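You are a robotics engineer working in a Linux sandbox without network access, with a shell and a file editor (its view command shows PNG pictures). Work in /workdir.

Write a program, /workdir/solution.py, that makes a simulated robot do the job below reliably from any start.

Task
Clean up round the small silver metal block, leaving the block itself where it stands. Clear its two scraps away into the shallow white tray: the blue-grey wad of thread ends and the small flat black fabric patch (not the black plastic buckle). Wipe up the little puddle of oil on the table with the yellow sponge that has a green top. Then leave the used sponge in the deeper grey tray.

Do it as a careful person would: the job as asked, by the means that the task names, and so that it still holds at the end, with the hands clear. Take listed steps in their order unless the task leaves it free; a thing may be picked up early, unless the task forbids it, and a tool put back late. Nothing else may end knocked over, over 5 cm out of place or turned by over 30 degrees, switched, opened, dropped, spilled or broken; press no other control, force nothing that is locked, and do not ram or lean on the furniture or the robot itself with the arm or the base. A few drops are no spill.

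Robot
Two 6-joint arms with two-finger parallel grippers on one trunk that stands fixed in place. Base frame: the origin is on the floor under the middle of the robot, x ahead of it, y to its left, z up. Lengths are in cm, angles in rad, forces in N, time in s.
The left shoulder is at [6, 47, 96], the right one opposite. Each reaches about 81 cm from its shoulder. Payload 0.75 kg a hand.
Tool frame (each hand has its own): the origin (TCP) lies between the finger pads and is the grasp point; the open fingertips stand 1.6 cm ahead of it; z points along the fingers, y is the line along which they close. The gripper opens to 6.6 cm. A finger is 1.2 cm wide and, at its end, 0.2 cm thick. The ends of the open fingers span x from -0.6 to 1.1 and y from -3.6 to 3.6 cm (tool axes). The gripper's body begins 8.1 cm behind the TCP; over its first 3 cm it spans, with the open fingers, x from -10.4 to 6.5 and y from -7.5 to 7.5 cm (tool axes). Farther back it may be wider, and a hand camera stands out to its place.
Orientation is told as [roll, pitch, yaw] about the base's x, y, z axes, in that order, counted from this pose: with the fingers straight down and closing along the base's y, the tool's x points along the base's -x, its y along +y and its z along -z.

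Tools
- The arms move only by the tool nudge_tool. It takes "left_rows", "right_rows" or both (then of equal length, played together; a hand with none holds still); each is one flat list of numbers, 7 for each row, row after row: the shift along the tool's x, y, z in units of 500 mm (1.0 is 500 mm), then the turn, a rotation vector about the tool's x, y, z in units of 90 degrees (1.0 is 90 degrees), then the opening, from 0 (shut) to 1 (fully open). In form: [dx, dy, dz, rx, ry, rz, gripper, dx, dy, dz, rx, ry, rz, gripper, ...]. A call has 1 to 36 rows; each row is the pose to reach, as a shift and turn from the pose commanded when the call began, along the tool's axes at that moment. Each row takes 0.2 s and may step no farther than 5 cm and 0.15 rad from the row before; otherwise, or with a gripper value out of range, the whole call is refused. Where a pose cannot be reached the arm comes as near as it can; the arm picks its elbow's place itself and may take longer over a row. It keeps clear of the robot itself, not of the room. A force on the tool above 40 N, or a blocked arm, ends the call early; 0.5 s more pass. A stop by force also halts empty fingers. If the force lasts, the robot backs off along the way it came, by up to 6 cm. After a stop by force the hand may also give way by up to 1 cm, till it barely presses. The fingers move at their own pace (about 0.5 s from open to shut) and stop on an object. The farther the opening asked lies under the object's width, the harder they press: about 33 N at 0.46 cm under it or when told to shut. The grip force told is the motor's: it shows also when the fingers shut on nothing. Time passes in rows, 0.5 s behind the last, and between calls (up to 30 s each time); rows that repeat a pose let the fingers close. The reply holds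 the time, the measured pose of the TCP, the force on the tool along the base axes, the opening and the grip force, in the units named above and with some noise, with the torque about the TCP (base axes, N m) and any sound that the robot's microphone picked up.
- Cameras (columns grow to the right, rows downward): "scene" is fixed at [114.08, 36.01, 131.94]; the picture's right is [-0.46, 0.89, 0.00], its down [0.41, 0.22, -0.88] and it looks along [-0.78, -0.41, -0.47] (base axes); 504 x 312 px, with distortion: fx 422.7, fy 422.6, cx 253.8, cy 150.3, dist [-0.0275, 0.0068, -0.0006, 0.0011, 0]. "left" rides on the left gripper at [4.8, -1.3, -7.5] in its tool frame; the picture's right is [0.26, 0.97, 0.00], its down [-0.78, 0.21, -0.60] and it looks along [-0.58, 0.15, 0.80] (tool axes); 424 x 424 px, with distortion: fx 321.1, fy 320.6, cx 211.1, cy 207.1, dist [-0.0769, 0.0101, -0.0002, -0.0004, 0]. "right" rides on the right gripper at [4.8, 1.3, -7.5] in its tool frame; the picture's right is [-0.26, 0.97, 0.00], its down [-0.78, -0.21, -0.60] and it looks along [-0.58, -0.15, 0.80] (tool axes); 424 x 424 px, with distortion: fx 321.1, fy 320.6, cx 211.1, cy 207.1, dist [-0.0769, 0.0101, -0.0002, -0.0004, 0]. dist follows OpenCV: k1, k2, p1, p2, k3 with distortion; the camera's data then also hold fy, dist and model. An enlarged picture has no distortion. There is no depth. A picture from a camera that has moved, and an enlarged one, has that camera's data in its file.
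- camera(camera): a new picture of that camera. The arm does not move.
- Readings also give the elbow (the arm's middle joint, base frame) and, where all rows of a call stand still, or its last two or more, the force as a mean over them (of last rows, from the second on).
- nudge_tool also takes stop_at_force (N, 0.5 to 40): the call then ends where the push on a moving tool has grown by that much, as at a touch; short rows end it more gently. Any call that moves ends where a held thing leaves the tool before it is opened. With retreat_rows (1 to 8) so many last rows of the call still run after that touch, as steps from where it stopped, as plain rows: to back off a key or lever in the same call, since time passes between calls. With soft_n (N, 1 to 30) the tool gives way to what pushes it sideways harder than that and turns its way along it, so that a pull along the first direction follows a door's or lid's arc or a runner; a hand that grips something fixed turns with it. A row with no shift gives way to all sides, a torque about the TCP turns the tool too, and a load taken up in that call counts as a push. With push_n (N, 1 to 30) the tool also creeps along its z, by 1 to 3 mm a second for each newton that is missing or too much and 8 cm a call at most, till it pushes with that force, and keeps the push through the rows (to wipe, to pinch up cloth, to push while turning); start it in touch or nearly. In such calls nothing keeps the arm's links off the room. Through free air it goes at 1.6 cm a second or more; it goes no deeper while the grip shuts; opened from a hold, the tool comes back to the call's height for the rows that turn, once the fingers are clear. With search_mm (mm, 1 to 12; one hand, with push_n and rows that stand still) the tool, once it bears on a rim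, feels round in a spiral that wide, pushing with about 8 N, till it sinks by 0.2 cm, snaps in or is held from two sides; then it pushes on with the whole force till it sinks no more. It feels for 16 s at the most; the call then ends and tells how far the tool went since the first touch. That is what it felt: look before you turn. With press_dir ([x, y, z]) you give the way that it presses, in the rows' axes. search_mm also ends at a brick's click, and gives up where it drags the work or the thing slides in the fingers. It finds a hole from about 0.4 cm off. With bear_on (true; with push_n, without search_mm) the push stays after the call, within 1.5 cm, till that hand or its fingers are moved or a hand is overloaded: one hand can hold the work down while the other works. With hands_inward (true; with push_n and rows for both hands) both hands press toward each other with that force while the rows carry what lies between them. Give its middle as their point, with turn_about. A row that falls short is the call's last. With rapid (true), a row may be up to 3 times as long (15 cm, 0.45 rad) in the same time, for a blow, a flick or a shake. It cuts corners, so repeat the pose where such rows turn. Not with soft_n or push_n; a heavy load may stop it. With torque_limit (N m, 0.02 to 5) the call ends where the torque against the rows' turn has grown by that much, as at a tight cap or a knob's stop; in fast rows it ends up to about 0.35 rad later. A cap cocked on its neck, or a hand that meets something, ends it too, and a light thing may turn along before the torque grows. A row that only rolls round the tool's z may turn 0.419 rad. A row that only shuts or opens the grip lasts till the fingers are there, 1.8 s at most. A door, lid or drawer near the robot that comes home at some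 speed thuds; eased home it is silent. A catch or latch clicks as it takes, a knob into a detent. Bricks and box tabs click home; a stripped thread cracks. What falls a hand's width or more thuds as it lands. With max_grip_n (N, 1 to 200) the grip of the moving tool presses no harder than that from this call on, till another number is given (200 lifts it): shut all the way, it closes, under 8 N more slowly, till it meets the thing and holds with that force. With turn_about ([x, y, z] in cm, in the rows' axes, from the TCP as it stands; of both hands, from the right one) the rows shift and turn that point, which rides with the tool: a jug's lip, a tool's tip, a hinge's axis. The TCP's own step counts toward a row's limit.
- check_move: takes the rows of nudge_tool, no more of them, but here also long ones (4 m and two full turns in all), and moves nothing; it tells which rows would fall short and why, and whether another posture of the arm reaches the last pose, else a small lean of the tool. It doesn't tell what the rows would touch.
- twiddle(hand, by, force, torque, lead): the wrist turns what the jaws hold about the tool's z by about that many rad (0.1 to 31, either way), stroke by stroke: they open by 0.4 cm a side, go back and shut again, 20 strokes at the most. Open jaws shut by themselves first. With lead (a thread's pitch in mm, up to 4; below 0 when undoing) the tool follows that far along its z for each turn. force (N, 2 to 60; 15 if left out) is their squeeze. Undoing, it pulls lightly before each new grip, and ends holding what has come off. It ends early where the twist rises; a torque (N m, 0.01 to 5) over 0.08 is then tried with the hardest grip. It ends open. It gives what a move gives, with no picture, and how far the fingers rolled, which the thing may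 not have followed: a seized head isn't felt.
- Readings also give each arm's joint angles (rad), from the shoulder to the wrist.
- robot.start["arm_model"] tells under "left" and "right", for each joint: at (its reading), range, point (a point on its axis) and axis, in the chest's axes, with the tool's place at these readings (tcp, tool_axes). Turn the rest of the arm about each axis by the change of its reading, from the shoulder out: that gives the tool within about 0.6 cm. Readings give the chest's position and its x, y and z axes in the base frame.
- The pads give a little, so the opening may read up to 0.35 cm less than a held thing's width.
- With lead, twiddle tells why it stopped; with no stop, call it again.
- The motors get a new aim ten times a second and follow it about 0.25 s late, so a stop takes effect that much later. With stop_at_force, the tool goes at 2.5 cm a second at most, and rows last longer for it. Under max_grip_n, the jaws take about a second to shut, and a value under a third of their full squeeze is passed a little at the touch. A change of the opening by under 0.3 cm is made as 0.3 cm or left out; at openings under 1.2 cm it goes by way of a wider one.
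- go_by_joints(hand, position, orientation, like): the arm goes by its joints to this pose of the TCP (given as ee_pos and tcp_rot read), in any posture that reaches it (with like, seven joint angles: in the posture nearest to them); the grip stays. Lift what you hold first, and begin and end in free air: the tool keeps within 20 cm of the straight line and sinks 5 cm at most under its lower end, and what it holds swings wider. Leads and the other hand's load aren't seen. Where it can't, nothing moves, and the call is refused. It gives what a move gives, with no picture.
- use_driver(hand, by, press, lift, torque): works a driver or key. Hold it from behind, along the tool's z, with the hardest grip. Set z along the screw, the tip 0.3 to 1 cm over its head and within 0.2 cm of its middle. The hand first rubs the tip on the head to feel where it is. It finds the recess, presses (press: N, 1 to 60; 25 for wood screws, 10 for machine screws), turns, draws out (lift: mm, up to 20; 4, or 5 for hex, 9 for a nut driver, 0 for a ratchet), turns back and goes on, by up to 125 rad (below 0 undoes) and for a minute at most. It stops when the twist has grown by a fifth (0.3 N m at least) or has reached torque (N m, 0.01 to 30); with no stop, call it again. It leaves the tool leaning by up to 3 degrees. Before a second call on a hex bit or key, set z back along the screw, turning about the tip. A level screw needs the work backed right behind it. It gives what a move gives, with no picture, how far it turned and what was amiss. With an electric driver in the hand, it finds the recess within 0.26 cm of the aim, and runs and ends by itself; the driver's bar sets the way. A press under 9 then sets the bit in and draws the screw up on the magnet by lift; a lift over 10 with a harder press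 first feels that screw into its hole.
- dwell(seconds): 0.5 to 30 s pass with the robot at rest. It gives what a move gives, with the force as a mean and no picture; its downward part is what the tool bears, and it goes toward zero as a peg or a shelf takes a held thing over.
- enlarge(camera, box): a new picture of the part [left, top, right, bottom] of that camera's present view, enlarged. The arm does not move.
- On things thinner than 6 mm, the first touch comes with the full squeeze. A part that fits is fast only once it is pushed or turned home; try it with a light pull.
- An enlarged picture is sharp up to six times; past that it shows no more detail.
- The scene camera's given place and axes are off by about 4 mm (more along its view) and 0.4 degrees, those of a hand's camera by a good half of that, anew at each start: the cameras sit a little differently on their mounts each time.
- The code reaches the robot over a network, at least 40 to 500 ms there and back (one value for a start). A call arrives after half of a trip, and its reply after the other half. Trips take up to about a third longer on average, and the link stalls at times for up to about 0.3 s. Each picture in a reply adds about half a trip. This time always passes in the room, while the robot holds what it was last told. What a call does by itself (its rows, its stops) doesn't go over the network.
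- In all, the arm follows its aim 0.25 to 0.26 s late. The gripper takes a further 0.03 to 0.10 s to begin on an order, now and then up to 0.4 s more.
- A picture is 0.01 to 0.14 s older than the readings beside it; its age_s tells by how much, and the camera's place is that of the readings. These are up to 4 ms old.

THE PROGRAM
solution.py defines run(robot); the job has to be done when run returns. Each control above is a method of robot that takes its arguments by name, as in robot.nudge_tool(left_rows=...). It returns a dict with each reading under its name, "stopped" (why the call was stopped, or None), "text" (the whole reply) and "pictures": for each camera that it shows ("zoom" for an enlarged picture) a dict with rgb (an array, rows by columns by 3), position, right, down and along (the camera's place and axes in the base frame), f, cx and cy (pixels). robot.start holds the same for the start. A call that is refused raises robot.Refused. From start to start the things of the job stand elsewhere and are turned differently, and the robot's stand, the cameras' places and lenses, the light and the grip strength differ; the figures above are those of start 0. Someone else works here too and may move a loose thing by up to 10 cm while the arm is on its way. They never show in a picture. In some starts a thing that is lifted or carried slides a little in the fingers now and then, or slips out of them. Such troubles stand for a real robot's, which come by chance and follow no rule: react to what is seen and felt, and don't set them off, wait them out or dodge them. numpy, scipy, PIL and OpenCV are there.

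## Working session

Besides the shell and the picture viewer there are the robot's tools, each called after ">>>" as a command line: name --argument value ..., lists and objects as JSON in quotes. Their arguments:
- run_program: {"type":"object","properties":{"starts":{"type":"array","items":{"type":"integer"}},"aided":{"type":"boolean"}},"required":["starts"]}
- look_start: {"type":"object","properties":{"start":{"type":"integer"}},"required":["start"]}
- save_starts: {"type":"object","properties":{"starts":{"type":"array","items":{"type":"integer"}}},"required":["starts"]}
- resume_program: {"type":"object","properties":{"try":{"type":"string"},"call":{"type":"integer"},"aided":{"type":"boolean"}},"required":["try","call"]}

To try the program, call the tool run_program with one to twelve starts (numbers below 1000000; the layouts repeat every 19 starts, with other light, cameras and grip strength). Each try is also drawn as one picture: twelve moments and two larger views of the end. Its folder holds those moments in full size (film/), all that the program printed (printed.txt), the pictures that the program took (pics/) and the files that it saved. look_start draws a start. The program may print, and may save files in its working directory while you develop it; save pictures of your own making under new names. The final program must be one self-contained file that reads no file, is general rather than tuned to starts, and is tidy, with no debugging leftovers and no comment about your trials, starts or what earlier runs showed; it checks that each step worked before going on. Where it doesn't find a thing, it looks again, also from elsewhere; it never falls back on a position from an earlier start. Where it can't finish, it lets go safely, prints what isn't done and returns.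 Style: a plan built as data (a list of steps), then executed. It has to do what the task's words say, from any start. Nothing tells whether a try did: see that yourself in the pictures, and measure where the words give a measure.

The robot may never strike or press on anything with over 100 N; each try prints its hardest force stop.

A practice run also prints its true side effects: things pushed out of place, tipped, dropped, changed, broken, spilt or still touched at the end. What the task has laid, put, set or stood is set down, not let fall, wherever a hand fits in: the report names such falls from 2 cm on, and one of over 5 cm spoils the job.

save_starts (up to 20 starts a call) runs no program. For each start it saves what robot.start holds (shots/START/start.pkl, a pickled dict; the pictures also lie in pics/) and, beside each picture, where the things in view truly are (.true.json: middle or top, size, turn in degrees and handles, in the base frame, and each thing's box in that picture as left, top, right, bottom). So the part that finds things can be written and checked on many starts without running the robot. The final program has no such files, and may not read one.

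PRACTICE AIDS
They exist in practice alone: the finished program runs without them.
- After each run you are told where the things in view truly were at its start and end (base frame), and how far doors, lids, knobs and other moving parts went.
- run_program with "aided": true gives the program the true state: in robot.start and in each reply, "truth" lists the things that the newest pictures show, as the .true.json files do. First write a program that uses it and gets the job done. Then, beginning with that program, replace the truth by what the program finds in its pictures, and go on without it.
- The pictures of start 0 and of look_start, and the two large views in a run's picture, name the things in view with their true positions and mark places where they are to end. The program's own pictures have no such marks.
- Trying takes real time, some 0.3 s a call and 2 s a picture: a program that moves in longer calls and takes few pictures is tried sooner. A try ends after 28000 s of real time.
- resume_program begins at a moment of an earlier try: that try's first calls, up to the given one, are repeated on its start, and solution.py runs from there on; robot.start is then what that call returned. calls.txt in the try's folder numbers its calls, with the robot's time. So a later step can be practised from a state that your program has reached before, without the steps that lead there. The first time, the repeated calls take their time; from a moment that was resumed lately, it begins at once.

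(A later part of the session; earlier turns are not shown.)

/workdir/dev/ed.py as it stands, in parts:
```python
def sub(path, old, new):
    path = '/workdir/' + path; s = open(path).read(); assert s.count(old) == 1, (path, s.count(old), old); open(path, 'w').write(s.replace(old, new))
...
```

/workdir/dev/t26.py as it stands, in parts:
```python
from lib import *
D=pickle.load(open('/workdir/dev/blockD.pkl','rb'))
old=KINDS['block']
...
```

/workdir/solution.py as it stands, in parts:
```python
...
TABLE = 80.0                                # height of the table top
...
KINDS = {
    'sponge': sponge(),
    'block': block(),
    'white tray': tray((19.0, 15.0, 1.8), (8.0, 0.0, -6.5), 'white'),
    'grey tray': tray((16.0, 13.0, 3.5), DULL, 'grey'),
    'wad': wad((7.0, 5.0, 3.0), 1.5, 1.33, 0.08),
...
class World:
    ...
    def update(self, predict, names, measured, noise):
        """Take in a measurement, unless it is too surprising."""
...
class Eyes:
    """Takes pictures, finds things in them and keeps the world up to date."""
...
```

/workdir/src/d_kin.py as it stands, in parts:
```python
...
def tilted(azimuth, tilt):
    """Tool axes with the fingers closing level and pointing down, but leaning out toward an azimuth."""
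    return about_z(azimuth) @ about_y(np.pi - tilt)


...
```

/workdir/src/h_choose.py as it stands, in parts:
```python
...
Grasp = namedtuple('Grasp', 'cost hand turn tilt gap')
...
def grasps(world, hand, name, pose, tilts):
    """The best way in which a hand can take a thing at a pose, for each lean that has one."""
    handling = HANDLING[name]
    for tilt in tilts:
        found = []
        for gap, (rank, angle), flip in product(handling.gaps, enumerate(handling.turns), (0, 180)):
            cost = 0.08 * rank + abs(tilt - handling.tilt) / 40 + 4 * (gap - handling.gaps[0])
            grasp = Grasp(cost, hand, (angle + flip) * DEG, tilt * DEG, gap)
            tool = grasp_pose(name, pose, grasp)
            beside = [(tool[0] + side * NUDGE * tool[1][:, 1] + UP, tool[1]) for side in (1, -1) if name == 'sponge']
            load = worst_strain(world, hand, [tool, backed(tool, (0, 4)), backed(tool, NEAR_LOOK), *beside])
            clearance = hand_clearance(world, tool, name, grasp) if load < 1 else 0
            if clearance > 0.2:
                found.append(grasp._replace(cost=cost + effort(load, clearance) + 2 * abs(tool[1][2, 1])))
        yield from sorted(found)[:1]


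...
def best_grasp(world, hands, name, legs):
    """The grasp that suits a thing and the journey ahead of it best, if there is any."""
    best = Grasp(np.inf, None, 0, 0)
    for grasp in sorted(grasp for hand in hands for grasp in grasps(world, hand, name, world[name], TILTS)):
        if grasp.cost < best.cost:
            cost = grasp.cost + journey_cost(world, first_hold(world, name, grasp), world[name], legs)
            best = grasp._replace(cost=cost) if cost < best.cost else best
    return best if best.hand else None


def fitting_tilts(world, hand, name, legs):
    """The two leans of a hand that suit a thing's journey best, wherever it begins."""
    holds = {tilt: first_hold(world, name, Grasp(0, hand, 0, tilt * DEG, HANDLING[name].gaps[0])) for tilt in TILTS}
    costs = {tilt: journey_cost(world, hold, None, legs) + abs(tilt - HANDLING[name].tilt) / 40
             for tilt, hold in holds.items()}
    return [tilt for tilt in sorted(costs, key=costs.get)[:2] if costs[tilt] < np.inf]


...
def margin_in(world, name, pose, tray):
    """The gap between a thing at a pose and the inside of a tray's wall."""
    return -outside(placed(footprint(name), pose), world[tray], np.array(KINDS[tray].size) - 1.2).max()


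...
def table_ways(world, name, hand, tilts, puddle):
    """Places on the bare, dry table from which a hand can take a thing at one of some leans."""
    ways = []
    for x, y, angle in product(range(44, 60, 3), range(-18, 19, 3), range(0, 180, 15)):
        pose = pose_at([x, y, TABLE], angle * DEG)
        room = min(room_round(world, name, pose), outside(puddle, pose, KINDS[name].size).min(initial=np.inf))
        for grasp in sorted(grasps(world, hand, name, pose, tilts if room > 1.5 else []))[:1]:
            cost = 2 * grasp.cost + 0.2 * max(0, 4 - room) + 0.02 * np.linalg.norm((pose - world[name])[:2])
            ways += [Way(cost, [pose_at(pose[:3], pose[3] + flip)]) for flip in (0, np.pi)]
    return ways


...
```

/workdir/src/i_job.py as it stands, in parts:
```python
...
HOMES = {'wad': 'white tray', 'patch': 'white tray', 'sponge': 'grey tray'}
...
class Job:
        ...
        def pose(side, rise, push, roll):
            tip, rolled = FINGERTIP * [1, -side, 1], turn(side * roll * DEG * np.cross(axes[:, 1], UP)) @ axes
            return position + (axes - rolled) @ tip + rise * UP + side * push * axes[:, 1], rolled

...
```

```bash
cd /workdir; cat src/i_job.py
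```

```text
# ---------------------------------------------------------------- the steps

PARKED = {hand: (np.array([24.0, 29.0 * side, 108.0]), tilted(-45 * DEG * side, 0))
          for hand, side in (('left', 1), ('right', -1))}
HOMES = {'wad': 'white tray', 'patch': 'white tray', 'sponge': 'grey tray'}
FINGERTIP = np.array([0.9, 3.3, 1.72])
EMPTY = 0.2             # an opening below which the fingers hold nothing
FELT = 1.2              # a grip force above which the fingers have met something
TIP_ROOM = 0.7          # under the fingertips as they open, so that they do not drag a tray along
ASIDE = 11.0            # how far the sponge is drawn back to show what it has wiped
PUDDLE, SPECK = 7.0, 0.1    # the least areas of oil that count as the puddle and as a rest of it
ATTEMPTS = 6


def other_hand(hand):
    return 'left' if hand == 'right' else 'right'


class Job:
    def __init__(self, robot):
        self.world = World(robot.start)
        self.eyes = Eyes(robot, self.world)
        self.arms = {hand: Arm(robot, self.world, hand) for hand in SHOULDERS}
        self.hold = None
        self.puddle = np.zeros((0, 3))      # where oil was seen
        for hand in SHOULDERS:
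            self.world.calibrate_mount(hand, robot.start['pictures'][hand])

    # ---- finding

    def park(self, *hands):
        for hand in hands:
            if np.linalg.norm(self.arms[hand].pose[0] - PARKED[hand][0]) > 4:
                self.arms[hand].travel(*PARKED[hand])

    def views(self, *points):
        """Pictures of some points of the table: of the scene, and then through each hand from nearby."""
        self.park(*SHOULDERS)
        yield self.eyes.take('scene')
        for point, hand in product(points, SHOULDERS):
            azimuth = np.arctan2(*(point[:3] - SHOULDERS[hand])[1::-1])
            spot = np.array([point[0], point[1], TABLE + 20])
            poses = [(spot - back * heading(azimuth), tilted(azimuth, tilt * DEG))
                     for back, tilt in ((15, 0), (23, 10), (33, 20))]
            for pose in [pose for pose in poses if worst_strain(self.world, hand, [pose]) < 1][:1]:
                self.park(other_hand(hand))
                self.arms[hand].travel(*pose)
                self.eyes.look(hand)
                yield self.eyes.take(hand)

    def locate(self, name, centre, radius):
        points = [centre] if radius < EVERYWHERE else [MIDDLE + [-6, y, 0] for y in (24, 0, -24)]
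        if not any(self.eyes.find(shot, name, centre, radius) for shot in self.views(*points)):
            raise Trouble(f'the {name} was not found')

    def locate_again(self, name):
        if not self.eyes.find_again(name):
            self.locate(name, self.world[name], NEARBY)

    def survey(self):
        if not any(self.eyes.find_block(shot) for shot in self.views(MIDDLE)):
            self.locate('block', MIDDLE, EVERYWHERE)
        for name in ('sponge', 'white tray', 'grey tray'):
            self.locate(name, MIDDLE, EVERYWHERE)
        for name in SCRAPS:
            self.locate(name, self.world['block'], NEARBY)
        for hand in SHOULDERS:
            self.eyes.look(hand)

    def find_puddle(self):
        block = self.world['block']
        for shot in self.views(block):
            oil = self.eyes.oil(shot, block, 22)
            if len(oil):
                oil = self.eyes.oil(self.eyes.closer(shot, oil.mean(0), 13), oil.mean(0), 6)
            if area(oil) > PUDDLE:
                return oil
        raise Trouble('the oil was not found')

    def oil_left(self, shots):
        """The oil that some shots show where the puddle was, and the points of it that none of them shows."""
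        middle, unseen = self.puddle.mean(0), self.puddle
        for shot in (self.eyes.closer(shot, middle, 13) for shot in shots):
            oil, unseen = self.eyes.oil(shot, middle, 5), unseen[~self.eyes.bare(shot, unseen)]
            if area(oil) > SPECK or area(unseen) < SPECK:
                break
        return oil, unseen

    def is_home(self, name):
        pose = self.world[name]
        return name in self.world.lying and margin_in(self.world, name, pose, HOMES[name]) > -0.5 and pose[2] < TABLE + 2

    # ---- handling

    @property
    def arm(self):
        """The arm that holds a thing."""
        return self.arms[self.hold.grasp.hand]

    def hand_for(self, tray):
        return min(SHOULDERS, key=lambda hand: np.linalg.norm(SHOULDERS[hand] - self.world[tray][:3]))

    def held_pose(self):
        position, axes = self.arm.pose
        return pose_at(position + axes @ self.hold.offset, np.arctan2(-axes[0, 1], axes[1, 1]) - self.hold.grasp.turn)

    def take(self, name, journeys):
        """Get a thing into a hand for the first of some journeys that it can make; if need be, lay it ready first."""
        world = self.world
        if self.hold and self.arm.opening < HANDLING[name].least_width:
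            raise Trouble(f'the {name} has rolled over in the fingers')
        for hand, legs in journeys:
            if self.hold:
                if self.arm.hand == hand and journey_cost(world, self.hold, self.held_pose(), legs) < np.inf:
                    return
            elif grasp := best_grasp(world, [hand], name, legs):
                return self.pick(name, grasp)
        for hand, legs in journeys:
            if ways := table_ways(world, name, hand, fitting_tilts(world, hand, name, legs), self.puddle):
                if self.hold is None:
                    self.pick(name, best_grasp(world, SHOULDERS, name, [ways]))
                self.put(self.carry_to_best(ways)[0])
                return self.pick(name, best_grasp(world, [hand], name, legs))
        raise Trouble(f'no hand can bring the {name} where it has to go')

    def pick(self, name, grasp):
        if grasp is None:
            raise Trouble(f'the {name} lies where it cannot be taken')
        world, hand, handling = self.world, grasp.hand, HANDLING[name]
        arm, planned = self.arms[hand], world[name]

        def target():
            return grasp_pose(name, world[name], grasp)

        def aim():
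            if not (self.eyes.look(hand, name) and same_place(world[name], planned, 2.5, 15 * DEG)):
                raise Trouble(f'the {name} is not where it was')

        self.park(other_hand(hand))
        arm.grip = grasp_opening(name, grasp) / OPEN
        arm.travel(*look_out(world, hand, target()))
        aim()
        arm.settle(*backed(target(), NEAR_LOOK), 0.5, step=2.0)
        aim()
        arm.settle(*backed(target(), (0, KINDS[name].size[2] - grasp.gap + 0.9)), 0.5)
        aim()
        position, axes = target()
        world.touched.add(name)
        if name == 'sponge':
            position = self.straddle(arm, position, axes, KINDS[name].size[2] - grasp.gap + 0.1)
        else:
            arm.centre(position, axes, 0.2)
        if arm.lower(position, axes) < 0.8:
            arm.set_grip(0, handling.force)
        if not handling.least_width < arm.opening < grasp_opening(name, grasp) - 0.3:
            self.withdraw(name, grasp)
            raise Trouble(f'the fingers did not get a good hold of the {name}')
        position, axes = arm.pose
        self.hold = hold_of(name, world[name], grasp, arm.pose)
        world.held[hand] = (world.body(name) - position) @ axes
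        world.lying.discard(name)
        world.touch(position)

    def straddle(self, arm, position, axes, depth):
        """Get the fingertips round the sponge, which only just fits, and return the grasp's new position.

        One finger goes in first and nudges the sponge into line; then the other rolls in.
        """
        def pose(side, rise, push, roll):
            tip, rolled = FINGERTIP * [1, -side, 1], turn(side * roll * DEG * np.cross(axes[:, 1], UP)) @ axes
            return position + (axes - rolled) @ tip + rise * UP + side * push * axes[:, 1], rolled

        side = min((1, -1), key=lambda side: worst_strain(self.world, arm.hand, [pose(side, depth, 0, 12)]))
        arm.settle(*pose(side, depth + 0.9, -0.4, 12), 0.4)
        arm.lower(*pose(side, depth - 0.6, -0.4, 12))
        arm.line(pose(side, depth - 0.6, 0.2, 12), step=0.3)
        arm.line(pose(side, depth - 1.0, NUDGE, 0), step=0.2)
        return pose(side, 0, NUDGE, 0)[0]

    def check_hold(self):
        if self.arm.opening < EMPTY:
            raise Trouble(f'the {self.hold.name} slipped from the fingers')

    def carry(self, pose):
        """Bring the held thing above a pose."""
        path = carry_path(self.world, self.hold, self.held_pose(), pose)
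        self.arm.rise(*path[0])
        self.check_hold()
        self.arm.line(path[-1])
        self.check_hold()

    def carry_to_best(self, ways):
        """Bring the held thing above the start of the best of some ways, and return that way's poses."""
        poses = best_way(self.world, self.hold, self.held_pose(), ways).poses
        if not poses:
            raise Trouble(f'there is no place within reach for the {self.hold.name}')
        self.carry(poses[0])
        return poses

    def put(self, pose):
        """Set the held thing down at a pose, let go and make sure that it lies there."""
        arm, (name, grasp, _) = self.arm, self.hold
        position, axes = tool_for(self.hold, pose)
        position += max(0, pose[2] + TIP_ROOM - hand_points(position, axes, OPEN)[:4, 2].min()) * UP
        arm.line((position + 1.2 * UP, axes), step=1.0)
        arm.lower(position, axes, 0.2)
        self.check_hold()
        self.withdraw(name, grasp)
        self.note_release()
        self.park(arm.hand)
        self.locate_again(name)

    def withdraw(self, name, grasp):
        """Open the fingers and lift them off a thing."""
        arm = self.arms[grasp.hand]
        position, axes = arm.pose
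        if name == 'sponge':
            self.work_loose(arm, position, axes)
        with suppress(Slip):
            arm.set_grip(grasp_opening(name, grasp))
        with suppress(Slip):
            arm.rise(position + (KINDS[name].size[2] + 0.7) * UP, axes)

    @staticmethod
    def work_loose(arm, position, axes):
        """The sponge jams in open fingers that slide along it, so it is let slip out of them a little at a time."""
        for height in np.arange(1, 6) * 0.8:
            with suppress(Slip):
                arm.rise(position + height * UP, axes)
                arm.set_grip(OPEN)
                if arm.set_grip(KINDS['sponge'].size[1] - 1.1) < FELT:
                    return
        raise Trouble('the sponge does not come out of the fingers')

    def note_release(self):
        """From now on the held thing is taken to lie under the hand."""
        world, name, pose = self.world, self.hold.name, self.held_pose()
        pose[2] = world.support(name, pose)
        if name == 'wad':
            world.kinds[name] = SQUEEZED_WAD
        if name == 'sponge':
            world.kinds[name] = SPONGE_IN_TRAY if pose[2] > TABLE else KINDS[name]
        world.touch(pose)
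        world.lay(name, pose, 0.7)
        del world.held[self.hold.grasp.hand]
        self.hold = None

    def rub(self, oil):
        """Rub the sponge in ovals over some points of the table, and draw it aside."""
        world, tray = self.world, HOMES['sponge']
        ways, hand = wiping_ways(world, oil), self.hand_for(tray)
        self.take('sponge', [(hand, [ways, tray_ways(world, 'sponge', tray)]), (other_hand(hand), [ways])])
        poses = self.carry_to_best(ways)
        oval = [tool_for(self.hold, pose) for pose in poses]
        self.arm.lower(*oval[0])
        self.arm.line(*oval[1:] * 3, touching=True)
        self.check_hold()
        self.carry(shifted(poses[0], -ASIDE * heading(poses[0][3] + self.hold.grasp.turn)))

    # ---- the steps of the plan

    def store(self, name):
        """Put a thing in its tray."""
        world, tray = self.world, HOMES[name]
        if self.is_home(name):
            return
        self.take(name, [(self.hand_for(tray), [tray_ways(world, name, tray)])])
        place = aimed_at = None
        for _ in range(4):
            self.eyes.find_again(tray)
            if place is not None and same_place(world[tray], aimed_at, 0.7, 4 * DEG):
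                self.put(place)
                break
            aimed_at, place = world[tray], self.carry_to_best(tray_ways(world, name, tray))[0]
        if not self.is_home(name):
            raise Trouble(f'the {name} did not come to lie in the {tray}')

    def wipe(self):
        """Rub the sponge over the oil until none is seen; what is out of sight is rubbed twice."""
        if not len(self.puddle):
            self.puddle = self.find_puddle()
        for rubbed in range(6):
            oil, unseen = self.oil_left([self.eyes.overview()])
            oil = np.vstack([oil, unseen]) if rubbed < 2 else oil
            if area(oil) < SPECK:
                return
            self.rub(oil)
        raise Trouble('some oil is left on the table')

    def inspect(self):
        """Take the hands away, see that the table is dry and everything lies in its tray, and make good what is not."""
        self.look_round()
        oil = self.oil_left(self.views(self.puddle.mean(0)))[0]
        if area(oil) > SPECK:
            self.rub(oil)
            self.wipe()
        for name in reversed(HOMES):
            self.store(name)
        self.park(*SHOULDERS)

    # ---- getting over trouble

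    def look_round(self):
        """Find anew whatever was found before."""
        self.park(*SHOULDERS)
        for name in KINDS:
            if name == 'block' and name in self.world.lying:
                self.eyes.find_again(name)
            elif name in self.world.lying:
                self.locate_again(name)

    def free_hands(self):
        """Set down what is held where it was taken from, and take the hands away."""
        if self.hold:
            with suppress(Slip):
                self.arm.set_grip(0, HANDLING[self.hold.name].force)
        if self.hold and self.arm.opening < EMPTY:
            self.note_release()
        elif self.hold:
            self.carry(self.world[self.hold.name])
            self.put(self.world[self.hold.name])
        self.park(*SHOULDERS)


PLAN = [
    ('find the things', Job.survey, ()),
    ('put the wad of thread ends in the white tray', Job.store, ('wad',)),
    ('put the fabric patch in the white tray', Job.store, ('patch',)),
    ('wipe up the oil', Job.wipe, ()),
    ('put the sponge in the grey tray', Job.store, ('sponge',)),
    ('check the work', Job.inspect, ()),
]


def run(robot):
    job = Job(robot)
    for index, (words, step, arguments) in enumerate(PLAN):
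        for attempt in range(ATTEMPTS):
            try:
                if attempt:
                    job.free_hands()
                    job.look_round()
                step(job, *arguments)
                break
            except (Trouble, robot.Refused) as trouble:
                print(f'Trying to {words}: {trouble}.')
        else:
            with suppress(Trouble, robot.Refused):
                job.free_hands()
            print('Not done: ' + '; '.join(words for words, _, _ in PLAN[index:]) + '.')
            return
    print('The job is done.')
```

```bash
cd /workdir; cat dev/wrap.py dev/lib.py dev/ex_slip.py dev/build.sh dev/ed.py dev/ends.py; ls runs | tail -30
```

```text
# ======== development wrapper
import pickle, time, traceback
np.set_printoptions(precision=2, suppress=True, linewidth=220)
DBG = []; LOG = []; INFO = {}; STATE = {'depth': 0}
def dbg(*a): DBG.append(' '.join(str(x) for x in a))
class Logged:
    def __init__(s, r): s.r = r; s.start = r.start; s.Refused = r.Refused; LOG.append(('start', {}, r.start)); s.truth = r.start.get('truth', []); STATE['r'] = s
    def __getattr__(s, n):
        def f(**kw):
            o = getattr(s.r, n)(**kw); LOG.append((n, kw, o)); s.truth = o.get('truth', [])
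            return o
        return f
NAMES = {'wad': 'wad', 'patch': 'patch', 'sponge': 'sponge', 'white tray': 'drip tray', 'grey tray': 'grey tray', 'block': 'cassette'}
def tru(name):
    t = [t for t in STATE['r'].truth if NAMES[name] in t['name'] and 'centre' in t] or [t for t in STATE['r'].truth if name in t['name'] and 'centre' in t]
    if t and 'corners' in t[0]:
        c = np.array(t[0]['corners']); d = c[:, None] - c[None]; k = np.argsort(np.linalg.norm(d[0], axis=1))[2]
        return f"T{t[0]['centre']}y{np.degrees(np.arctan2(d[0, k, 1], d[0, k, 0])):.0f}^{t[0]['top_z']}"
    return f"T{t[0]['centre']}y{t[0].get('yaw', '')}t{t[0].get('tilt', '')}" if t else ''
def draw(shot, world, seen=(), text='', points=None):
    im = np.uint8(np.clip(shot.rgb * 190, 0, 255)).copy(); im[shot.hidden > 0] = np.uint8(im[shot.hidden > 0] * 0.8) + np.uint8([0, 0, 30])
    for n in world.lying:
        if shot.depth(world.body(n)).min() < 1: continue
        for e in world.kinds[n].edges:
            X, N = shot.outline(placed(e.points, world[n]), e.side, 60)
            for u in shot.project(X): cv2.circle(im, tuple(np.clip(u, -999, 999).round().astype(int).tolist()), 1, (0, 255, 0) if n in seen else (255, 0, 0), -1)
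    if points is not None and len(points):
        for u in shot.project(points[::3]): cv2.circle(im, tuple(np.clip(u, -999, 999).round().astype(int).tolist()), 0, (255, 0, 255), -1)
    cv2.putText(im, text, (60, 14), 0, .5, (255, 255, 0), 1)
    return im
WORLDS = {}
def keep(w):
    import copy
    d = copy.deepcopy({k: v for k, v in w.__dict__.items() if k != 'kinds'}); d['squeezed'] = w.kinds['wad'] is SQUEEZED_WAD; d['intray'] = w.kinds['sponge'] is SPONGE_IN_TRAY; WORLDS.setdefault(len(LOG) - 1, d)
def save_pic(im): cv2.imwrite('d%03d.jpg' % (len(LOG) - 1), im[..., ::-1])
def _patch():
    om, ou, olook, oad, osend, oline, otrack, oshot, ooil = Eyes.match, World.update, Eyes.look, Eyes.adopt, Arm.send, Arm.line, Eyes.track, Eyes.shot, Eyes.oil
    def shot(s, *a): keep(s.world); STATE['shot'] = oshot(s, *a); STATE['seen'] = []; return STATE['shot']
    def track(s, shot, name, d):
        ok = otrack(s, shot, name, d); STATE['seen'] += [name] * ok
        return ok
    def match(s, shot, kind, d, score, pose):
        f = shot.fit(kind, pose) if score > 0.1 else None; name = next(n for n in KINDS if KINDS[n].colour == kind.colour)
        INFO[name] = INFO.get(name, name[:5]) + f' {"*" * (kind is not KINDS[name])}{score:.2f}' + (f'/{f.quality:.2f}/{f.seen:.1f}' if f else ''); return om(shot, kind, d, score, pose)
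    def upd(s, predict, names, measured, noise):
        v, sl = s.linearised(predict, names); n = measured - v; c = n @ np.linalg.solve(sl @ s.covariance @ sl.T + noise, n)
        INFO[names[0]] = INFO.get(names[0], '') + f' x{c:.0f}'; return ou(s, predict, names, measured, noise)
    def look(s, h, name=None):
        INFO.clear(); w = s.world; rel = lambda: w[name][:3] - w.tool(h)[0] if name in w.lying else 0
        b = rel(); ok = olook(s, h, name)
        dbg(len(LOG) - 1, 'look', h[0], name, ok, ' | '.join(INFO.values()), *([f'rel {rel() - b}', w[name], tru(name)] if name else []))
        save_pic(draw(STATE['shot'], w, STATE['seen'], str(len(LOG) - 1))); return ok
    def adopt(s, name, ss):
        INFO.clear(); ok = oad(s, name, ss); dbg(len(LOG) - 1, 'adopt', name, ok, *INFO.values(), s.world[name] if ok else '', tru(name))
        save_pic(draw(STATE['shot'], s.world, [name] * int(ok), str(len(LOG) - 1))); return ok
    def oil(s, shot, c, r):
        p = ooil(s, shot, c, r); dbg(len(LOG) - 1, 'OIL', f'{len(p) * OIL_GRID ** 2:.1f}', p.mean(0) if len(p) else '')
        save_pic(draw(shot, s.world, (), str(len(LOG) - 1), p)); return p
    def send(s, rows, **o):
        try: return osend(s, rows, **o)
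        finally:
            l = LOG[-1][2]; h = s.hand; g = getattr(s, 'goal', None); s.goal = None; n = STATE.get('name')
            dbg(len(LOG) - 1, f"t{l['time_s']:.0f}", h[0], len(rows), s.pose[0], 'err' if g else '', s.pose[0] - g[0] if g else '',
                f"F{np.linalg.norm(l[h + '_wrist_force']):.0f}", 'w', l[h + '_grip_width'], l[h + '_gripper_force'], f'st {strain(s.world.joints[h]):.2f}', tru(n) if n else '', l['stopped'] or '', *[f'{k}:{v}' for k, v in l.items() if 'reach' in k or 'sound' in k])
    def line(s, *p, **k): s.goal = p[-1]; return oline(s, *p, **k)
    Eyes.match, World.update, Eyes.look, Eyes.adopt, Arm.send, Arm.line, Eyes.track, Eyes.shot, Eyes.oil = match, upd, look, adopt, send, line, track, shot, oil
    def traced(name):
        f = getattr(Job, name)
        def g(s, *a):
            if name == 'pick': STATE['name'] = a[0]
            short = [x if not isinstance(x, (list, Arm)) else '..' for x in a]
            if name == 'pick' and a[1]: short = [a[0], f'cost {a[1].cost:.2f} {a[1].hand} turn {a[1].turn / DEG:.0f} tilt {a[1].tilt / DEG:.0f}']
            dbg('##', name, *(short if name != 'straddle' else []))
            try: out = f(s, *a)
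            except Trouble as t: dbg('!!', name, t); raise
            return out
        setattr(Job, name, g)
    for name in ('pick', 'straddle', 'carry', 'put', 'locate', 'look_round', 'free_hands'): traced(name)
_patch()
def finish():
    open('dbg.txt', 'w').write('\n'.join(DBG) + '\n'); pickle.dump(LOG, open('log.pkl', 'wb')); pickle.dump(WORLDS, open('worlds.pkl', 'wb'))
_run = run
def run(robot):
    try: _run(Logged(robot))
    except Exception:
        dbg(traceback.format_exc()); print(traceback.format_exc()[-700:])
    finally: finish()
import sys,json,pickle,time,glob
exec(''.join(open(f).read() for f in sorted(glob.glob('/workdir/src/[a-z]_*.py'))))
from fit0 import truth
from sheet import sheet
np.set_printoptions(precision=2,suppress=True,linewidth=220)
def true_poses(things):
    T=truth(things);T.pop('green',None)
    if 'grey' in T:T['grey'][3]+=np.pi/2
    return {{'white':'white tray','grey':'grey tray'}.get(k,k):v for k,v in T.items()}
def start_truth(i):
    T=true_poses(sum([json.load(open(f'/workdir/shots/{i}/pics/000_{k}.true.json'))['things'] for k in('scene','left','right')],[]))
    T.setdefault('block',T['wad']-[2.8,0,2.2,0]);T.setdefault('patch',T['wad']-[6.3,0,0,0]);return T
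def draw(shot,world,seen=(),text=''):
    im=np.uint8(np.clip(shot.rgb*190,0,255)).copy();im[shot.hidden>0]=im[shot.hidden>0]//2+np.uint8([0,0,60])
    for n in world.lying:
        if shot.depth(world.body(n)).min()<1:continue
        for e in world.kinds[n].edges:
            X,N=shot.outline(placed(e.points,world[n]),e.side,80)
            for u in shot.project(X): cv2.circle(im,tuple(np.clip(u,-999,999).round().astype(int).tolist()),1,(0,255,0) if n in seen else (255,0,0),-1)
    cv2.putText(im,text,(30,14),0,.45,(255,255,0),1)
    return im

class Moment:
    """the world and picture of a logged call"""
    cache={}
    def __init__(s,run,call):
        import copy
        run=glob.glob(f'/workdir/runs/{run}*')[0]
        if run not in s.cache: s.cache[run]=pickle.load(open(run+'/log.pkl','rb')),pickle.load(open(run+'/worlds.pkl','rb'))
        L,W=s.cache[run]; d=copy.deepcopy(W[call]); w=World.__new__(World); w.kinds=dict(KINDS)
        if d.pop('squeezed'): w.kinds['wad']=SQUEEZED_WAD
        if d.pop('intray',0): w.kinds['sponge']=SPONGE_IN_TRAY
        w.__dict__.update(d); s.world=w; s.reply=L[call][2]; s.log=L
        (k,p),=s.reply['pictures'].items(); s.eyes=Eyes(None,w); s.shot=s.eyes.shot('scene' if k=='zoom' else k,p)

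def moment(run, c):
    """world, shot of a call of a run given by its full folder name"""
    import copy
    run='/workdir/runs/'+run.split('/')[-1]
    if run not in Moment.cache: Moment.cache[run]=pickle.load(open(run+'/log.pkl','rb')),pickle.load(open(run+'/worlds.pkl','rb'))
    L,W=Moment.cache[run]; d=copy.deepcopy(W[c]); w=World.__new__(World); w.kinds=dict(KINDS)
    if d.pop('squeezed'): w.kinds['wad']=SQUEEZED_WAD
    if d.pop('intray',0): w.kinds['sponge']=SPONGE_IN_TRAY
    w.__dict__.update(d); (k,p),=L[c][2]['pictures'].items(); e=Eyes(None,w)
    return w,e,e.shot('scene' if k=='zoom' else k,p)


# ======== forced drops
def _slips():
    rng = {}; done = set(); ocarry = Job.carry
    def carry(s, pose):
        STATE['carrying'] = s.hold.name
        try: return ocarry(s, pose)
        finally: STATE['carrying'] = None
    Job.carry = carry
    def nudge(s, **kw):
        r = rng.setdefault('r', np.random.default_rng(int(abs(s.start['pictures']['scene']['position'][0]) * 1000)))
        key = next(k for k in kw if k.endswith('_rows')); rows = np.reshape(kw[key], (-1, 7)); name = STATE.get('carrying')
        call = lambda rows, **o: Logged.__getattr__(s, 'nudge_tool')(**{key: [float(v) for v in np.ravel(rows)]}, **o)
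        if name and name not in done and np.linalg.norm(rows[-1, :3]) * 50 > 8 and rows[-1, 6] == 0 and (name != 'sponge' or r.random() < .5):
            done.add(name); k = int(r.integers(1, len(rows)))
            call(rows[:k]); call([[0] * 6 + [1]] * 5); o = dict(call([[0] * 6 + [0]]))
            dbg('>> DROP', name, k, len(rows), tru(name)); print('DROP', name, [t for t in s.truth if name in t['name'] and 'centre' in t][:1])
            o['stopped'] = 'the held thing left the tool'; return o
        return Logged.__getattr__(s, 'nudge_tool')(**kw)
    Logged.nudge_tool = nudge
_slips()
#!/bin/bash
# usage: build.sh [extra files]
cd /workdir; cat src/[a-z]_*.py "$@" > solution.py; python3 -c "import ast;ast.parse(open('/workdir/solution.py').read())"; wc -l solution.py
def sub(path, old, new):
    path = '/workdir/' + path; s = open(path).read(); assert s.count(old) == 1, (path, s.count(old), old); open(path, 'w').write(s.replace(old, new))
def between(path, first, last, new):
    path = '/workdir/' + path; s = open(path).read(); i = s.index(first); j = s.index(last, i + 1) if last else len(s); open(path, 'w').write(s[:i] + new + s[j:])
import sys,glob,cv2,numpy as np
ims=[]
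for r in sorted(glob.glob(f'/workdir/runs/{sys.argv[1]}_*')):
    f=sorted(glob.glob(r+'/film/*.png')); a,b=cv2.imread(f[0]),cv2.imread(f[-1]); h,w=a.shape[:2]
    d=cv2.blur(np.abs(a.astype(int)-b).sum(2).astype(np.float32),(5,5)); d[:int(h*.3)]=0
    im=b[int(h*.33):,:]; im=cv2.resize(im,(640,int(640*im.shape[0]/im.shape[1])),interpolation=cv2.INTER_AREA)
    cv2.putText(im,r.split('_')[-1],(4,16),0,.6,(0,255,255),2); ims.append(im)
ims+=[ims[0]*0]*(-len(ims)%3)
cv2.imwrite('/tmp/ends.png',np.vstack([np.hstack(ims[i:i+3]) for i in range(0,len(ims),3)])); print(a.shape)
014_start15
014_start17
014_start18
014_start19
014_start21
014_start26
014_start27
014_start30
014_start31
014_start39
015_start100
015_start101
015_start102
015_start103
015_start104
015_start105
015_start106
015_start107
015_start108
015_start109
015_start110
015_start39
016_start40
016_start41
016_start42
016_start43
016_start44
016_start45
016_start46
016_start47
```

```bash
cd /workdir; cat > /tmp/e1.py <<'EOF'
import sys; sys.path.insert(0,'/workdir/dev')
from ed import *
sub('src/h_choose.py','Grasp(np.inf, None, 0, 0)','Grasp(np.inf, None, 0, 0, 0)')
sub('src/h_choose.py','for each lean that has one','for each tilt that has one')
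sub('src/h_choose.py','The two leans of a hand','The two tilts of a hand')
sub('src/h_choose.py','at one of some leans','at one of some tilts')
sub('src/d_kin.py','but leaning out toward an azimuth','but tilted out toward an azimuth')
sub('src/i_job.py','''        pose = self.world[name]
        return name in self.world.lying and margin_in(self.world, name, pose, HOMES[name]) > -0.5 and pose[2] < TABLE + 2
''','''        world, pose = self.world, self.world[name]
        return name in world.lying and margin_in(world, name, pose, HOMES[name]) > -0.5 and pose[2] < TABLE + 2
''')
sub('dev/lib.py','''    w.__dict__.update(d); (k,p),=L[c][2]['pictures'].items(); e=Eyes(None,w)
''','''    w.__dict__.update(d); (k,p),=L[c][2]['pictures'].items(); e=Eyes(None,w)
    if not hasattr(w,'touched'): w.touched=set()
    for n in KINDS:
        if n in w.slots and len(w.slots[n])==4:
            w.slots[n]=np.append(w.slots[n],len(w.mean)+np.arange(2)); w.mean=np.pad(w.mean,(0,2)); w.covariance=np.pad(w.covariance,(0,2))
''')
EOF
python3 /tmp/e1.py; grep -n "CARRIED\|skew\|leaning(" src/*.py; dev/build.sh; python3 -m pyflakes solution.py 2>&1 | head; awk 'length>120{print FILENAME": "FNR}' src/*.py
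sed -n '/DROP/,$p' runs/016_start43/dbg.txt | grep -n "adopt\|DROP\|!!\|look " | head -60
```

```text
1597 solution.py
python3.13: No module named pyflakes
src/b_things.py: 55
1:>> DROP wad 7 12 T[60.6, -15.8, 81.5]y9^82.9
3:!! carry the right arm was stopped: the held thing left the tool
8:73 adopt sponge True spong 0.85/1.00/1.0 x0 [44.85 -6.67 79.99  1.92] T[44.3, -7.4, 81.6]y-70.0t0
9:74 adopt block True block 0.56/0.97/0.4 x0 [62.64 -8.27 80.   -0.01] 
10:75 adopt white tray True white 0.82/1.00/1.0 x0 [ 57.48 -27.99  80.     2.92] T[57.0, -28.7, 80.9]y168.0t0
11:76 adopt grey tray True grey  0.73/1.00/0.8 x0 [57.68 27.62 80.01  0.37] T[57.1, 26.6, 81.7]y-69.0t0
12:79 adopt wad True wad *0.03 *0.79/1.00/1.0 x0 [ 61.13 -15.08  80.     0.17] T[60.6, -15.8, 81.5]y9^82.9
13:80 adopt patch True patch 0.90/1.00/1.0 x0 [59.1  -8.33 82.19  0.  ] T[58.5, -9.0, 82.5]y0.0t0
16:82 look r wad True block 0.51/1.00/0.4 x1 | patch 0.51/1.00/0.4 x1 | wad *0.70/1.00/1.0 x0 rel [0.12 0.26 0.26] [ 61.21 -15.09  80.01   0.17] T[60.6, -15.8, 81.5]y9^82.9
18:84 look r wad True block 0.51/1.00/0.3 | wad *0.68/1.00/1.0 x0 rel [ 0.04 -0.   -0.01] [ 61.23 -15.09  80.01   0.17] T[60.6, -15.8, 81.5]y9^82.9
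20:86 look r wad True wad *0.67/0.92/0.6 x1 rel [-0.02  0.07  0.06] [ 61.25 -15.09  80.01   0.16] T[60.6, -15.8, 81.5]y9^82.9
26:92 adopt white tray True white 0.75/1.00/0.9 x0 [ 57.56 -27.99  80.     2.92] T[57.0, -28.7, 80.9]y168.0t0
30:95 adopt white tray True white 0.63/1.00/0.9 x0 [ 57.55 -27.95  80.     2.92] T[57.0, -28.7, 80.9]y168.0t0
37:101 adopt wad True wad *0.82/1.00/1.0 x1 [ 53.67 -26.43  80.35   1.39] T[53.1, -27.2, 81.9]y82^83.3
40:103 look r patch True block 0.73/1.00/1.0 x2 | patch 0.82/1.00/1.0 x0 rel [ 0.37  0.07 -0.27] [59.35 -8.19 82.19 -0.01] T[58.7, -8.7, 82.5]y0.0t0
42:105 look r patch True block 0.77/0.99/0.9 x0 | patch 0.89/1.00/1.0 x1 rel [-0.03  0.02  0.11] [59.35 -8.18 82.19 -0.01] T[58.7, -8.7, 82.5]y0.0t0
44:107 look r patch False block 0.55/0.98/0.6 x1 | patch 0.41/0.61/1.0 rel [-0.05  0.07 -0.02] [59.36 -8.2  82.19 -0.  ] T[64.6, -9.3, 82.5]y0.0t0
45:!! pick the patch is not where it was
49:109 adopt sponge True spong 0.85/1.00/1.0 x0 [45.07 -6.6  79.99  1.92] T[44.3, -7.4, 81.6]y-70.0t0
50:110 adopt block True block 0.79/0.98/1.0 x2 [62.98 -7.98 79.99 -0.01] 
51:111 adopt white tray True white 0.69/1.00/0.9 x0 [ 57.66 -27.9   80.     2.92] T[57.0, -28.7, 80.9]y168.0t0
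52:112 adopt grey tray True grey  0.75/1.00/0.8 x0 [57.9  27.65 80.01  0.37] T[57.1, 26.6, 81.7]y-69.0t0
53:113 adopt wad True wad *0.84/1.00/1.0 x0 [ 53.74 -26.42  80.35   1.4 ] T[53.1, -27.2, 81.9]y82^83.3
54:116 adopt patch True patch 0.03 0.87/1.00/1.0 x0 [65.43 -8.63 82.2  -0.01] T[64.6, -9.3, 82.5]y0.0t0
57:118 look r patch True block 0.41/1.00/0.3 x1 | patch 0.81/1.00/1.0 x0 rel [ 0.15 -0.08 -0.04] [65.45 -8.62 82.2  -0.01] T[64.6, -9.3, 82.5]y0.0t0
59:120 look r patch True block 0.47/1.00/0.3 | patch 0.83/1.00/1.0 x0 rel [-0.   -0.03  0.08] [65.46 -8.63 82.2  -0.01] T[64.6, -9.3, 82.5]y0.0t0
61:122 look r patch True patch 0.76/0.78/1.0 x1 rel [-0.12  0.04  0.07] [65.44 -8.64 82.2  -0.01] T[64.6, -9.3, 82.5]y0.0t0
65:126 adopt white tray True white 0.67/1.00/0.9 x0 [ 57.67 -27.92  80.     2.92] T[57.0, -28.7, 80.9]y168.0t0
69:>> DROP patch 14 22 T[62.3, -20.0, 81.3]y57.0t20
71:!! carry the right arm was stopped: the held thing left the tool
76:134 adopt sponge True spong 0.85/1.00/1.0 x0 [45.06 -6.61 79.99  1.92] T[44.3, -7.4, 81.6]y-70.0t0
77:135 adopt block True block 0.79/0.99/1.0 x2 [62.92 -8.19 79.99 -0.02] 
78:136 adopt white tray True white 0.65/1.00/0.8 x0 [ 57.66 -27.9   80.     2.92] T[57.0, -28.7, 80.9]y167.0t0
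79:137 adopt grey tray True grey  0.75/1.00/0.8 x0 [57.91 27.63 80.01  0.37] T[57.1, 26.6, 81.7]y-69.0t0
80:138 adopt wad True wad *0.85/1.00/1.0 x0 [ 53.74 -26.43  80.35   1.4 ] T[53.1, -27.2, 81.9]y82^83.3
81:143 adopt patch False patch 0.05 0.25/0.71/1.0 0.25/0.43/1.0 0.16/0.70/1.0 0.18/0.29/1.0 0.26/0.71/1.0 0.26/0.40/1.0 0.24/0.69/1.0 0.21/0.69/1.0 0.26/0.34/1.0 0.26/0.41/1.0 0.24/0.68/1.0 0.15/0.69/1.0 x164  T[62.3, -20.0, 81.3]y57.0t20
83:145 adopt patch False patch 0.25/0.70/1.0 0.25/0.40/1.0 0.15/0.71/1.0 0.18/0.28/1.0 x164 x164  T[62.3, -20.0, 81.3]y57.0t20
85:147 look l None False spong 0.71/1.00/0.8 x4 | block 0.62/0.93/1.0 x0 | white 0.47/0.80/0.5 x1 | wad *0.53/1.00/0.5 x1 | patch 0.54/0.72/1.0 x69
86:148 adopt patch False patch 0.46/0.68/1.0 0.48/0.56/1.0 0.43/0.53/1.0 0.43/0.50/1.0 0.48/0.56/1.0 0.47/0.68/1.0 0.44/0.71/1.0 0.44/0.54/1.0 x63  T[62.3, -20.0, 81.3]y57.0t20
89:151 look r None False spong 0.14/0.14/0.4 | white 0.68/0.97/0.6 x1 | wad *0.51/1.00/0.8 x1
90:152 adopt patch False  T[62.3, -20.0, 81.3]y57.0t20
91:!! locate the patch was not found
94:157 adopt patch True patch 0.41/0.64/1.0 0.39/0.64/1.0 0.35/0.83/1.0 0.35/0.68/1.0 0.26/0.71/1.0 0.25/0.38/1.0 0.22/0.33/1.0 0.23/0.68/1.0 0.20/0.29/1.0 0.21/0.29/1.0 0.16/0.23/1.0 0.15/0.23/1.0 x15 [78.27 12.98 80.    3.17] T[62.3, -20.0, 81.3]y57.0t20
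96:!! pick the patch lies where it cannot be taken
99:158 adopt sponge True spong 0.85/1.00/1.0 x0 [45.11 -6.77 79.99  1.92] T[44.3, -7.4, 81.6]y-70.0t0
100:159 adopt block True block 0.80/0.99/1.0 x0 [62.99 -8.43 79.99 -0.03] 
101:160 adopt white tray True white 0.62/1.00/0.8 x0 [ 57.72 -28.03  80.     2.92] T[57.0, -28.7, 80.9]y167.0t0
102:161 adopt grey tray True grey  0.76/1.00/0.8 x0 [57.98 27.34 80.01  0.37] T[57.1, 26.6, 81.7]y-69.0t0
103:162 adopt wad True wad *0.82/1.00/1.0 x0 [ 53.8  -26.57  80.36   1.42] T[53.1, -27.2, 81.9]y82^83.3
104:166 adopt patch True patch 0.35/0.84/1.0 0.41/0.62/1.0 0.38/0.64/1.0 0.35/0.62/1.0 0.35/0.55/1.0 0.40/0.63/1.0 0.37/0.63/1.0 0.34/0.48/1.0 0.34/0.76/1.0 x15 [78.28 12.93 80.01  3.17] T[62.3, -20.0, 81.3]y57.0t20
106:!! pick the patch lies where it cannot be taken
109:167 adopt sponge True spong 0.85/1.00/1.0 x0 [45.12 -6.78 79.98  1.92] T[44.3, -7.4, 81.6]y-70.0t0
110:168 adopt block True block 0.78/0.99/1.0 x0 [62.99 -8.44 79.99 -0.03] 
111:169 adopt white tray True white 0.63/1.00/0.8 x0 [ 57.72 -28.02  80.     2.92] T[57.0, -28.7, 80.9]y167.0t0
112:170 adopt grey tray True grey  0.77/1.00/0.8 x0 [58.   27.29 80.    0.37] T[57.1, 26.6, 81.7]y-69.0t0
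113:171 adopt wad True wad *0.83/1.00/1.0 x0 [ 53.8  -26.57  80.36   1.41] T[53.1, -27.2, 81.9]y82^83.3
114:175 adopt patch True patch 0.35/0.82/1.0 0.40/0.67/1.0 0.39/0.65/1.0 0.36/0.63/1.0 0.32/0.83/1.0 0.39/0.64/1.0 0.36/0.63/1.0 0.34/0.55/1.0 0.35/0.83/1.0 x15 [78.29 12.89 80.01  3.17] T[62.3, -20.0, 81.3]y57.0t20
116:!! pick the patch lies where it cannot be taken
119:176 adopt sponge True spong 0.85/1.00/1.0 x0 [45.12 -6.79 79.98  1.92] T[44.3, -7.4, 81.6]y-70.0t0
120:177 adopt block True block 0.79/1.00/1.0 x0 [63.   -8.46 79.99 -0.03] 
```

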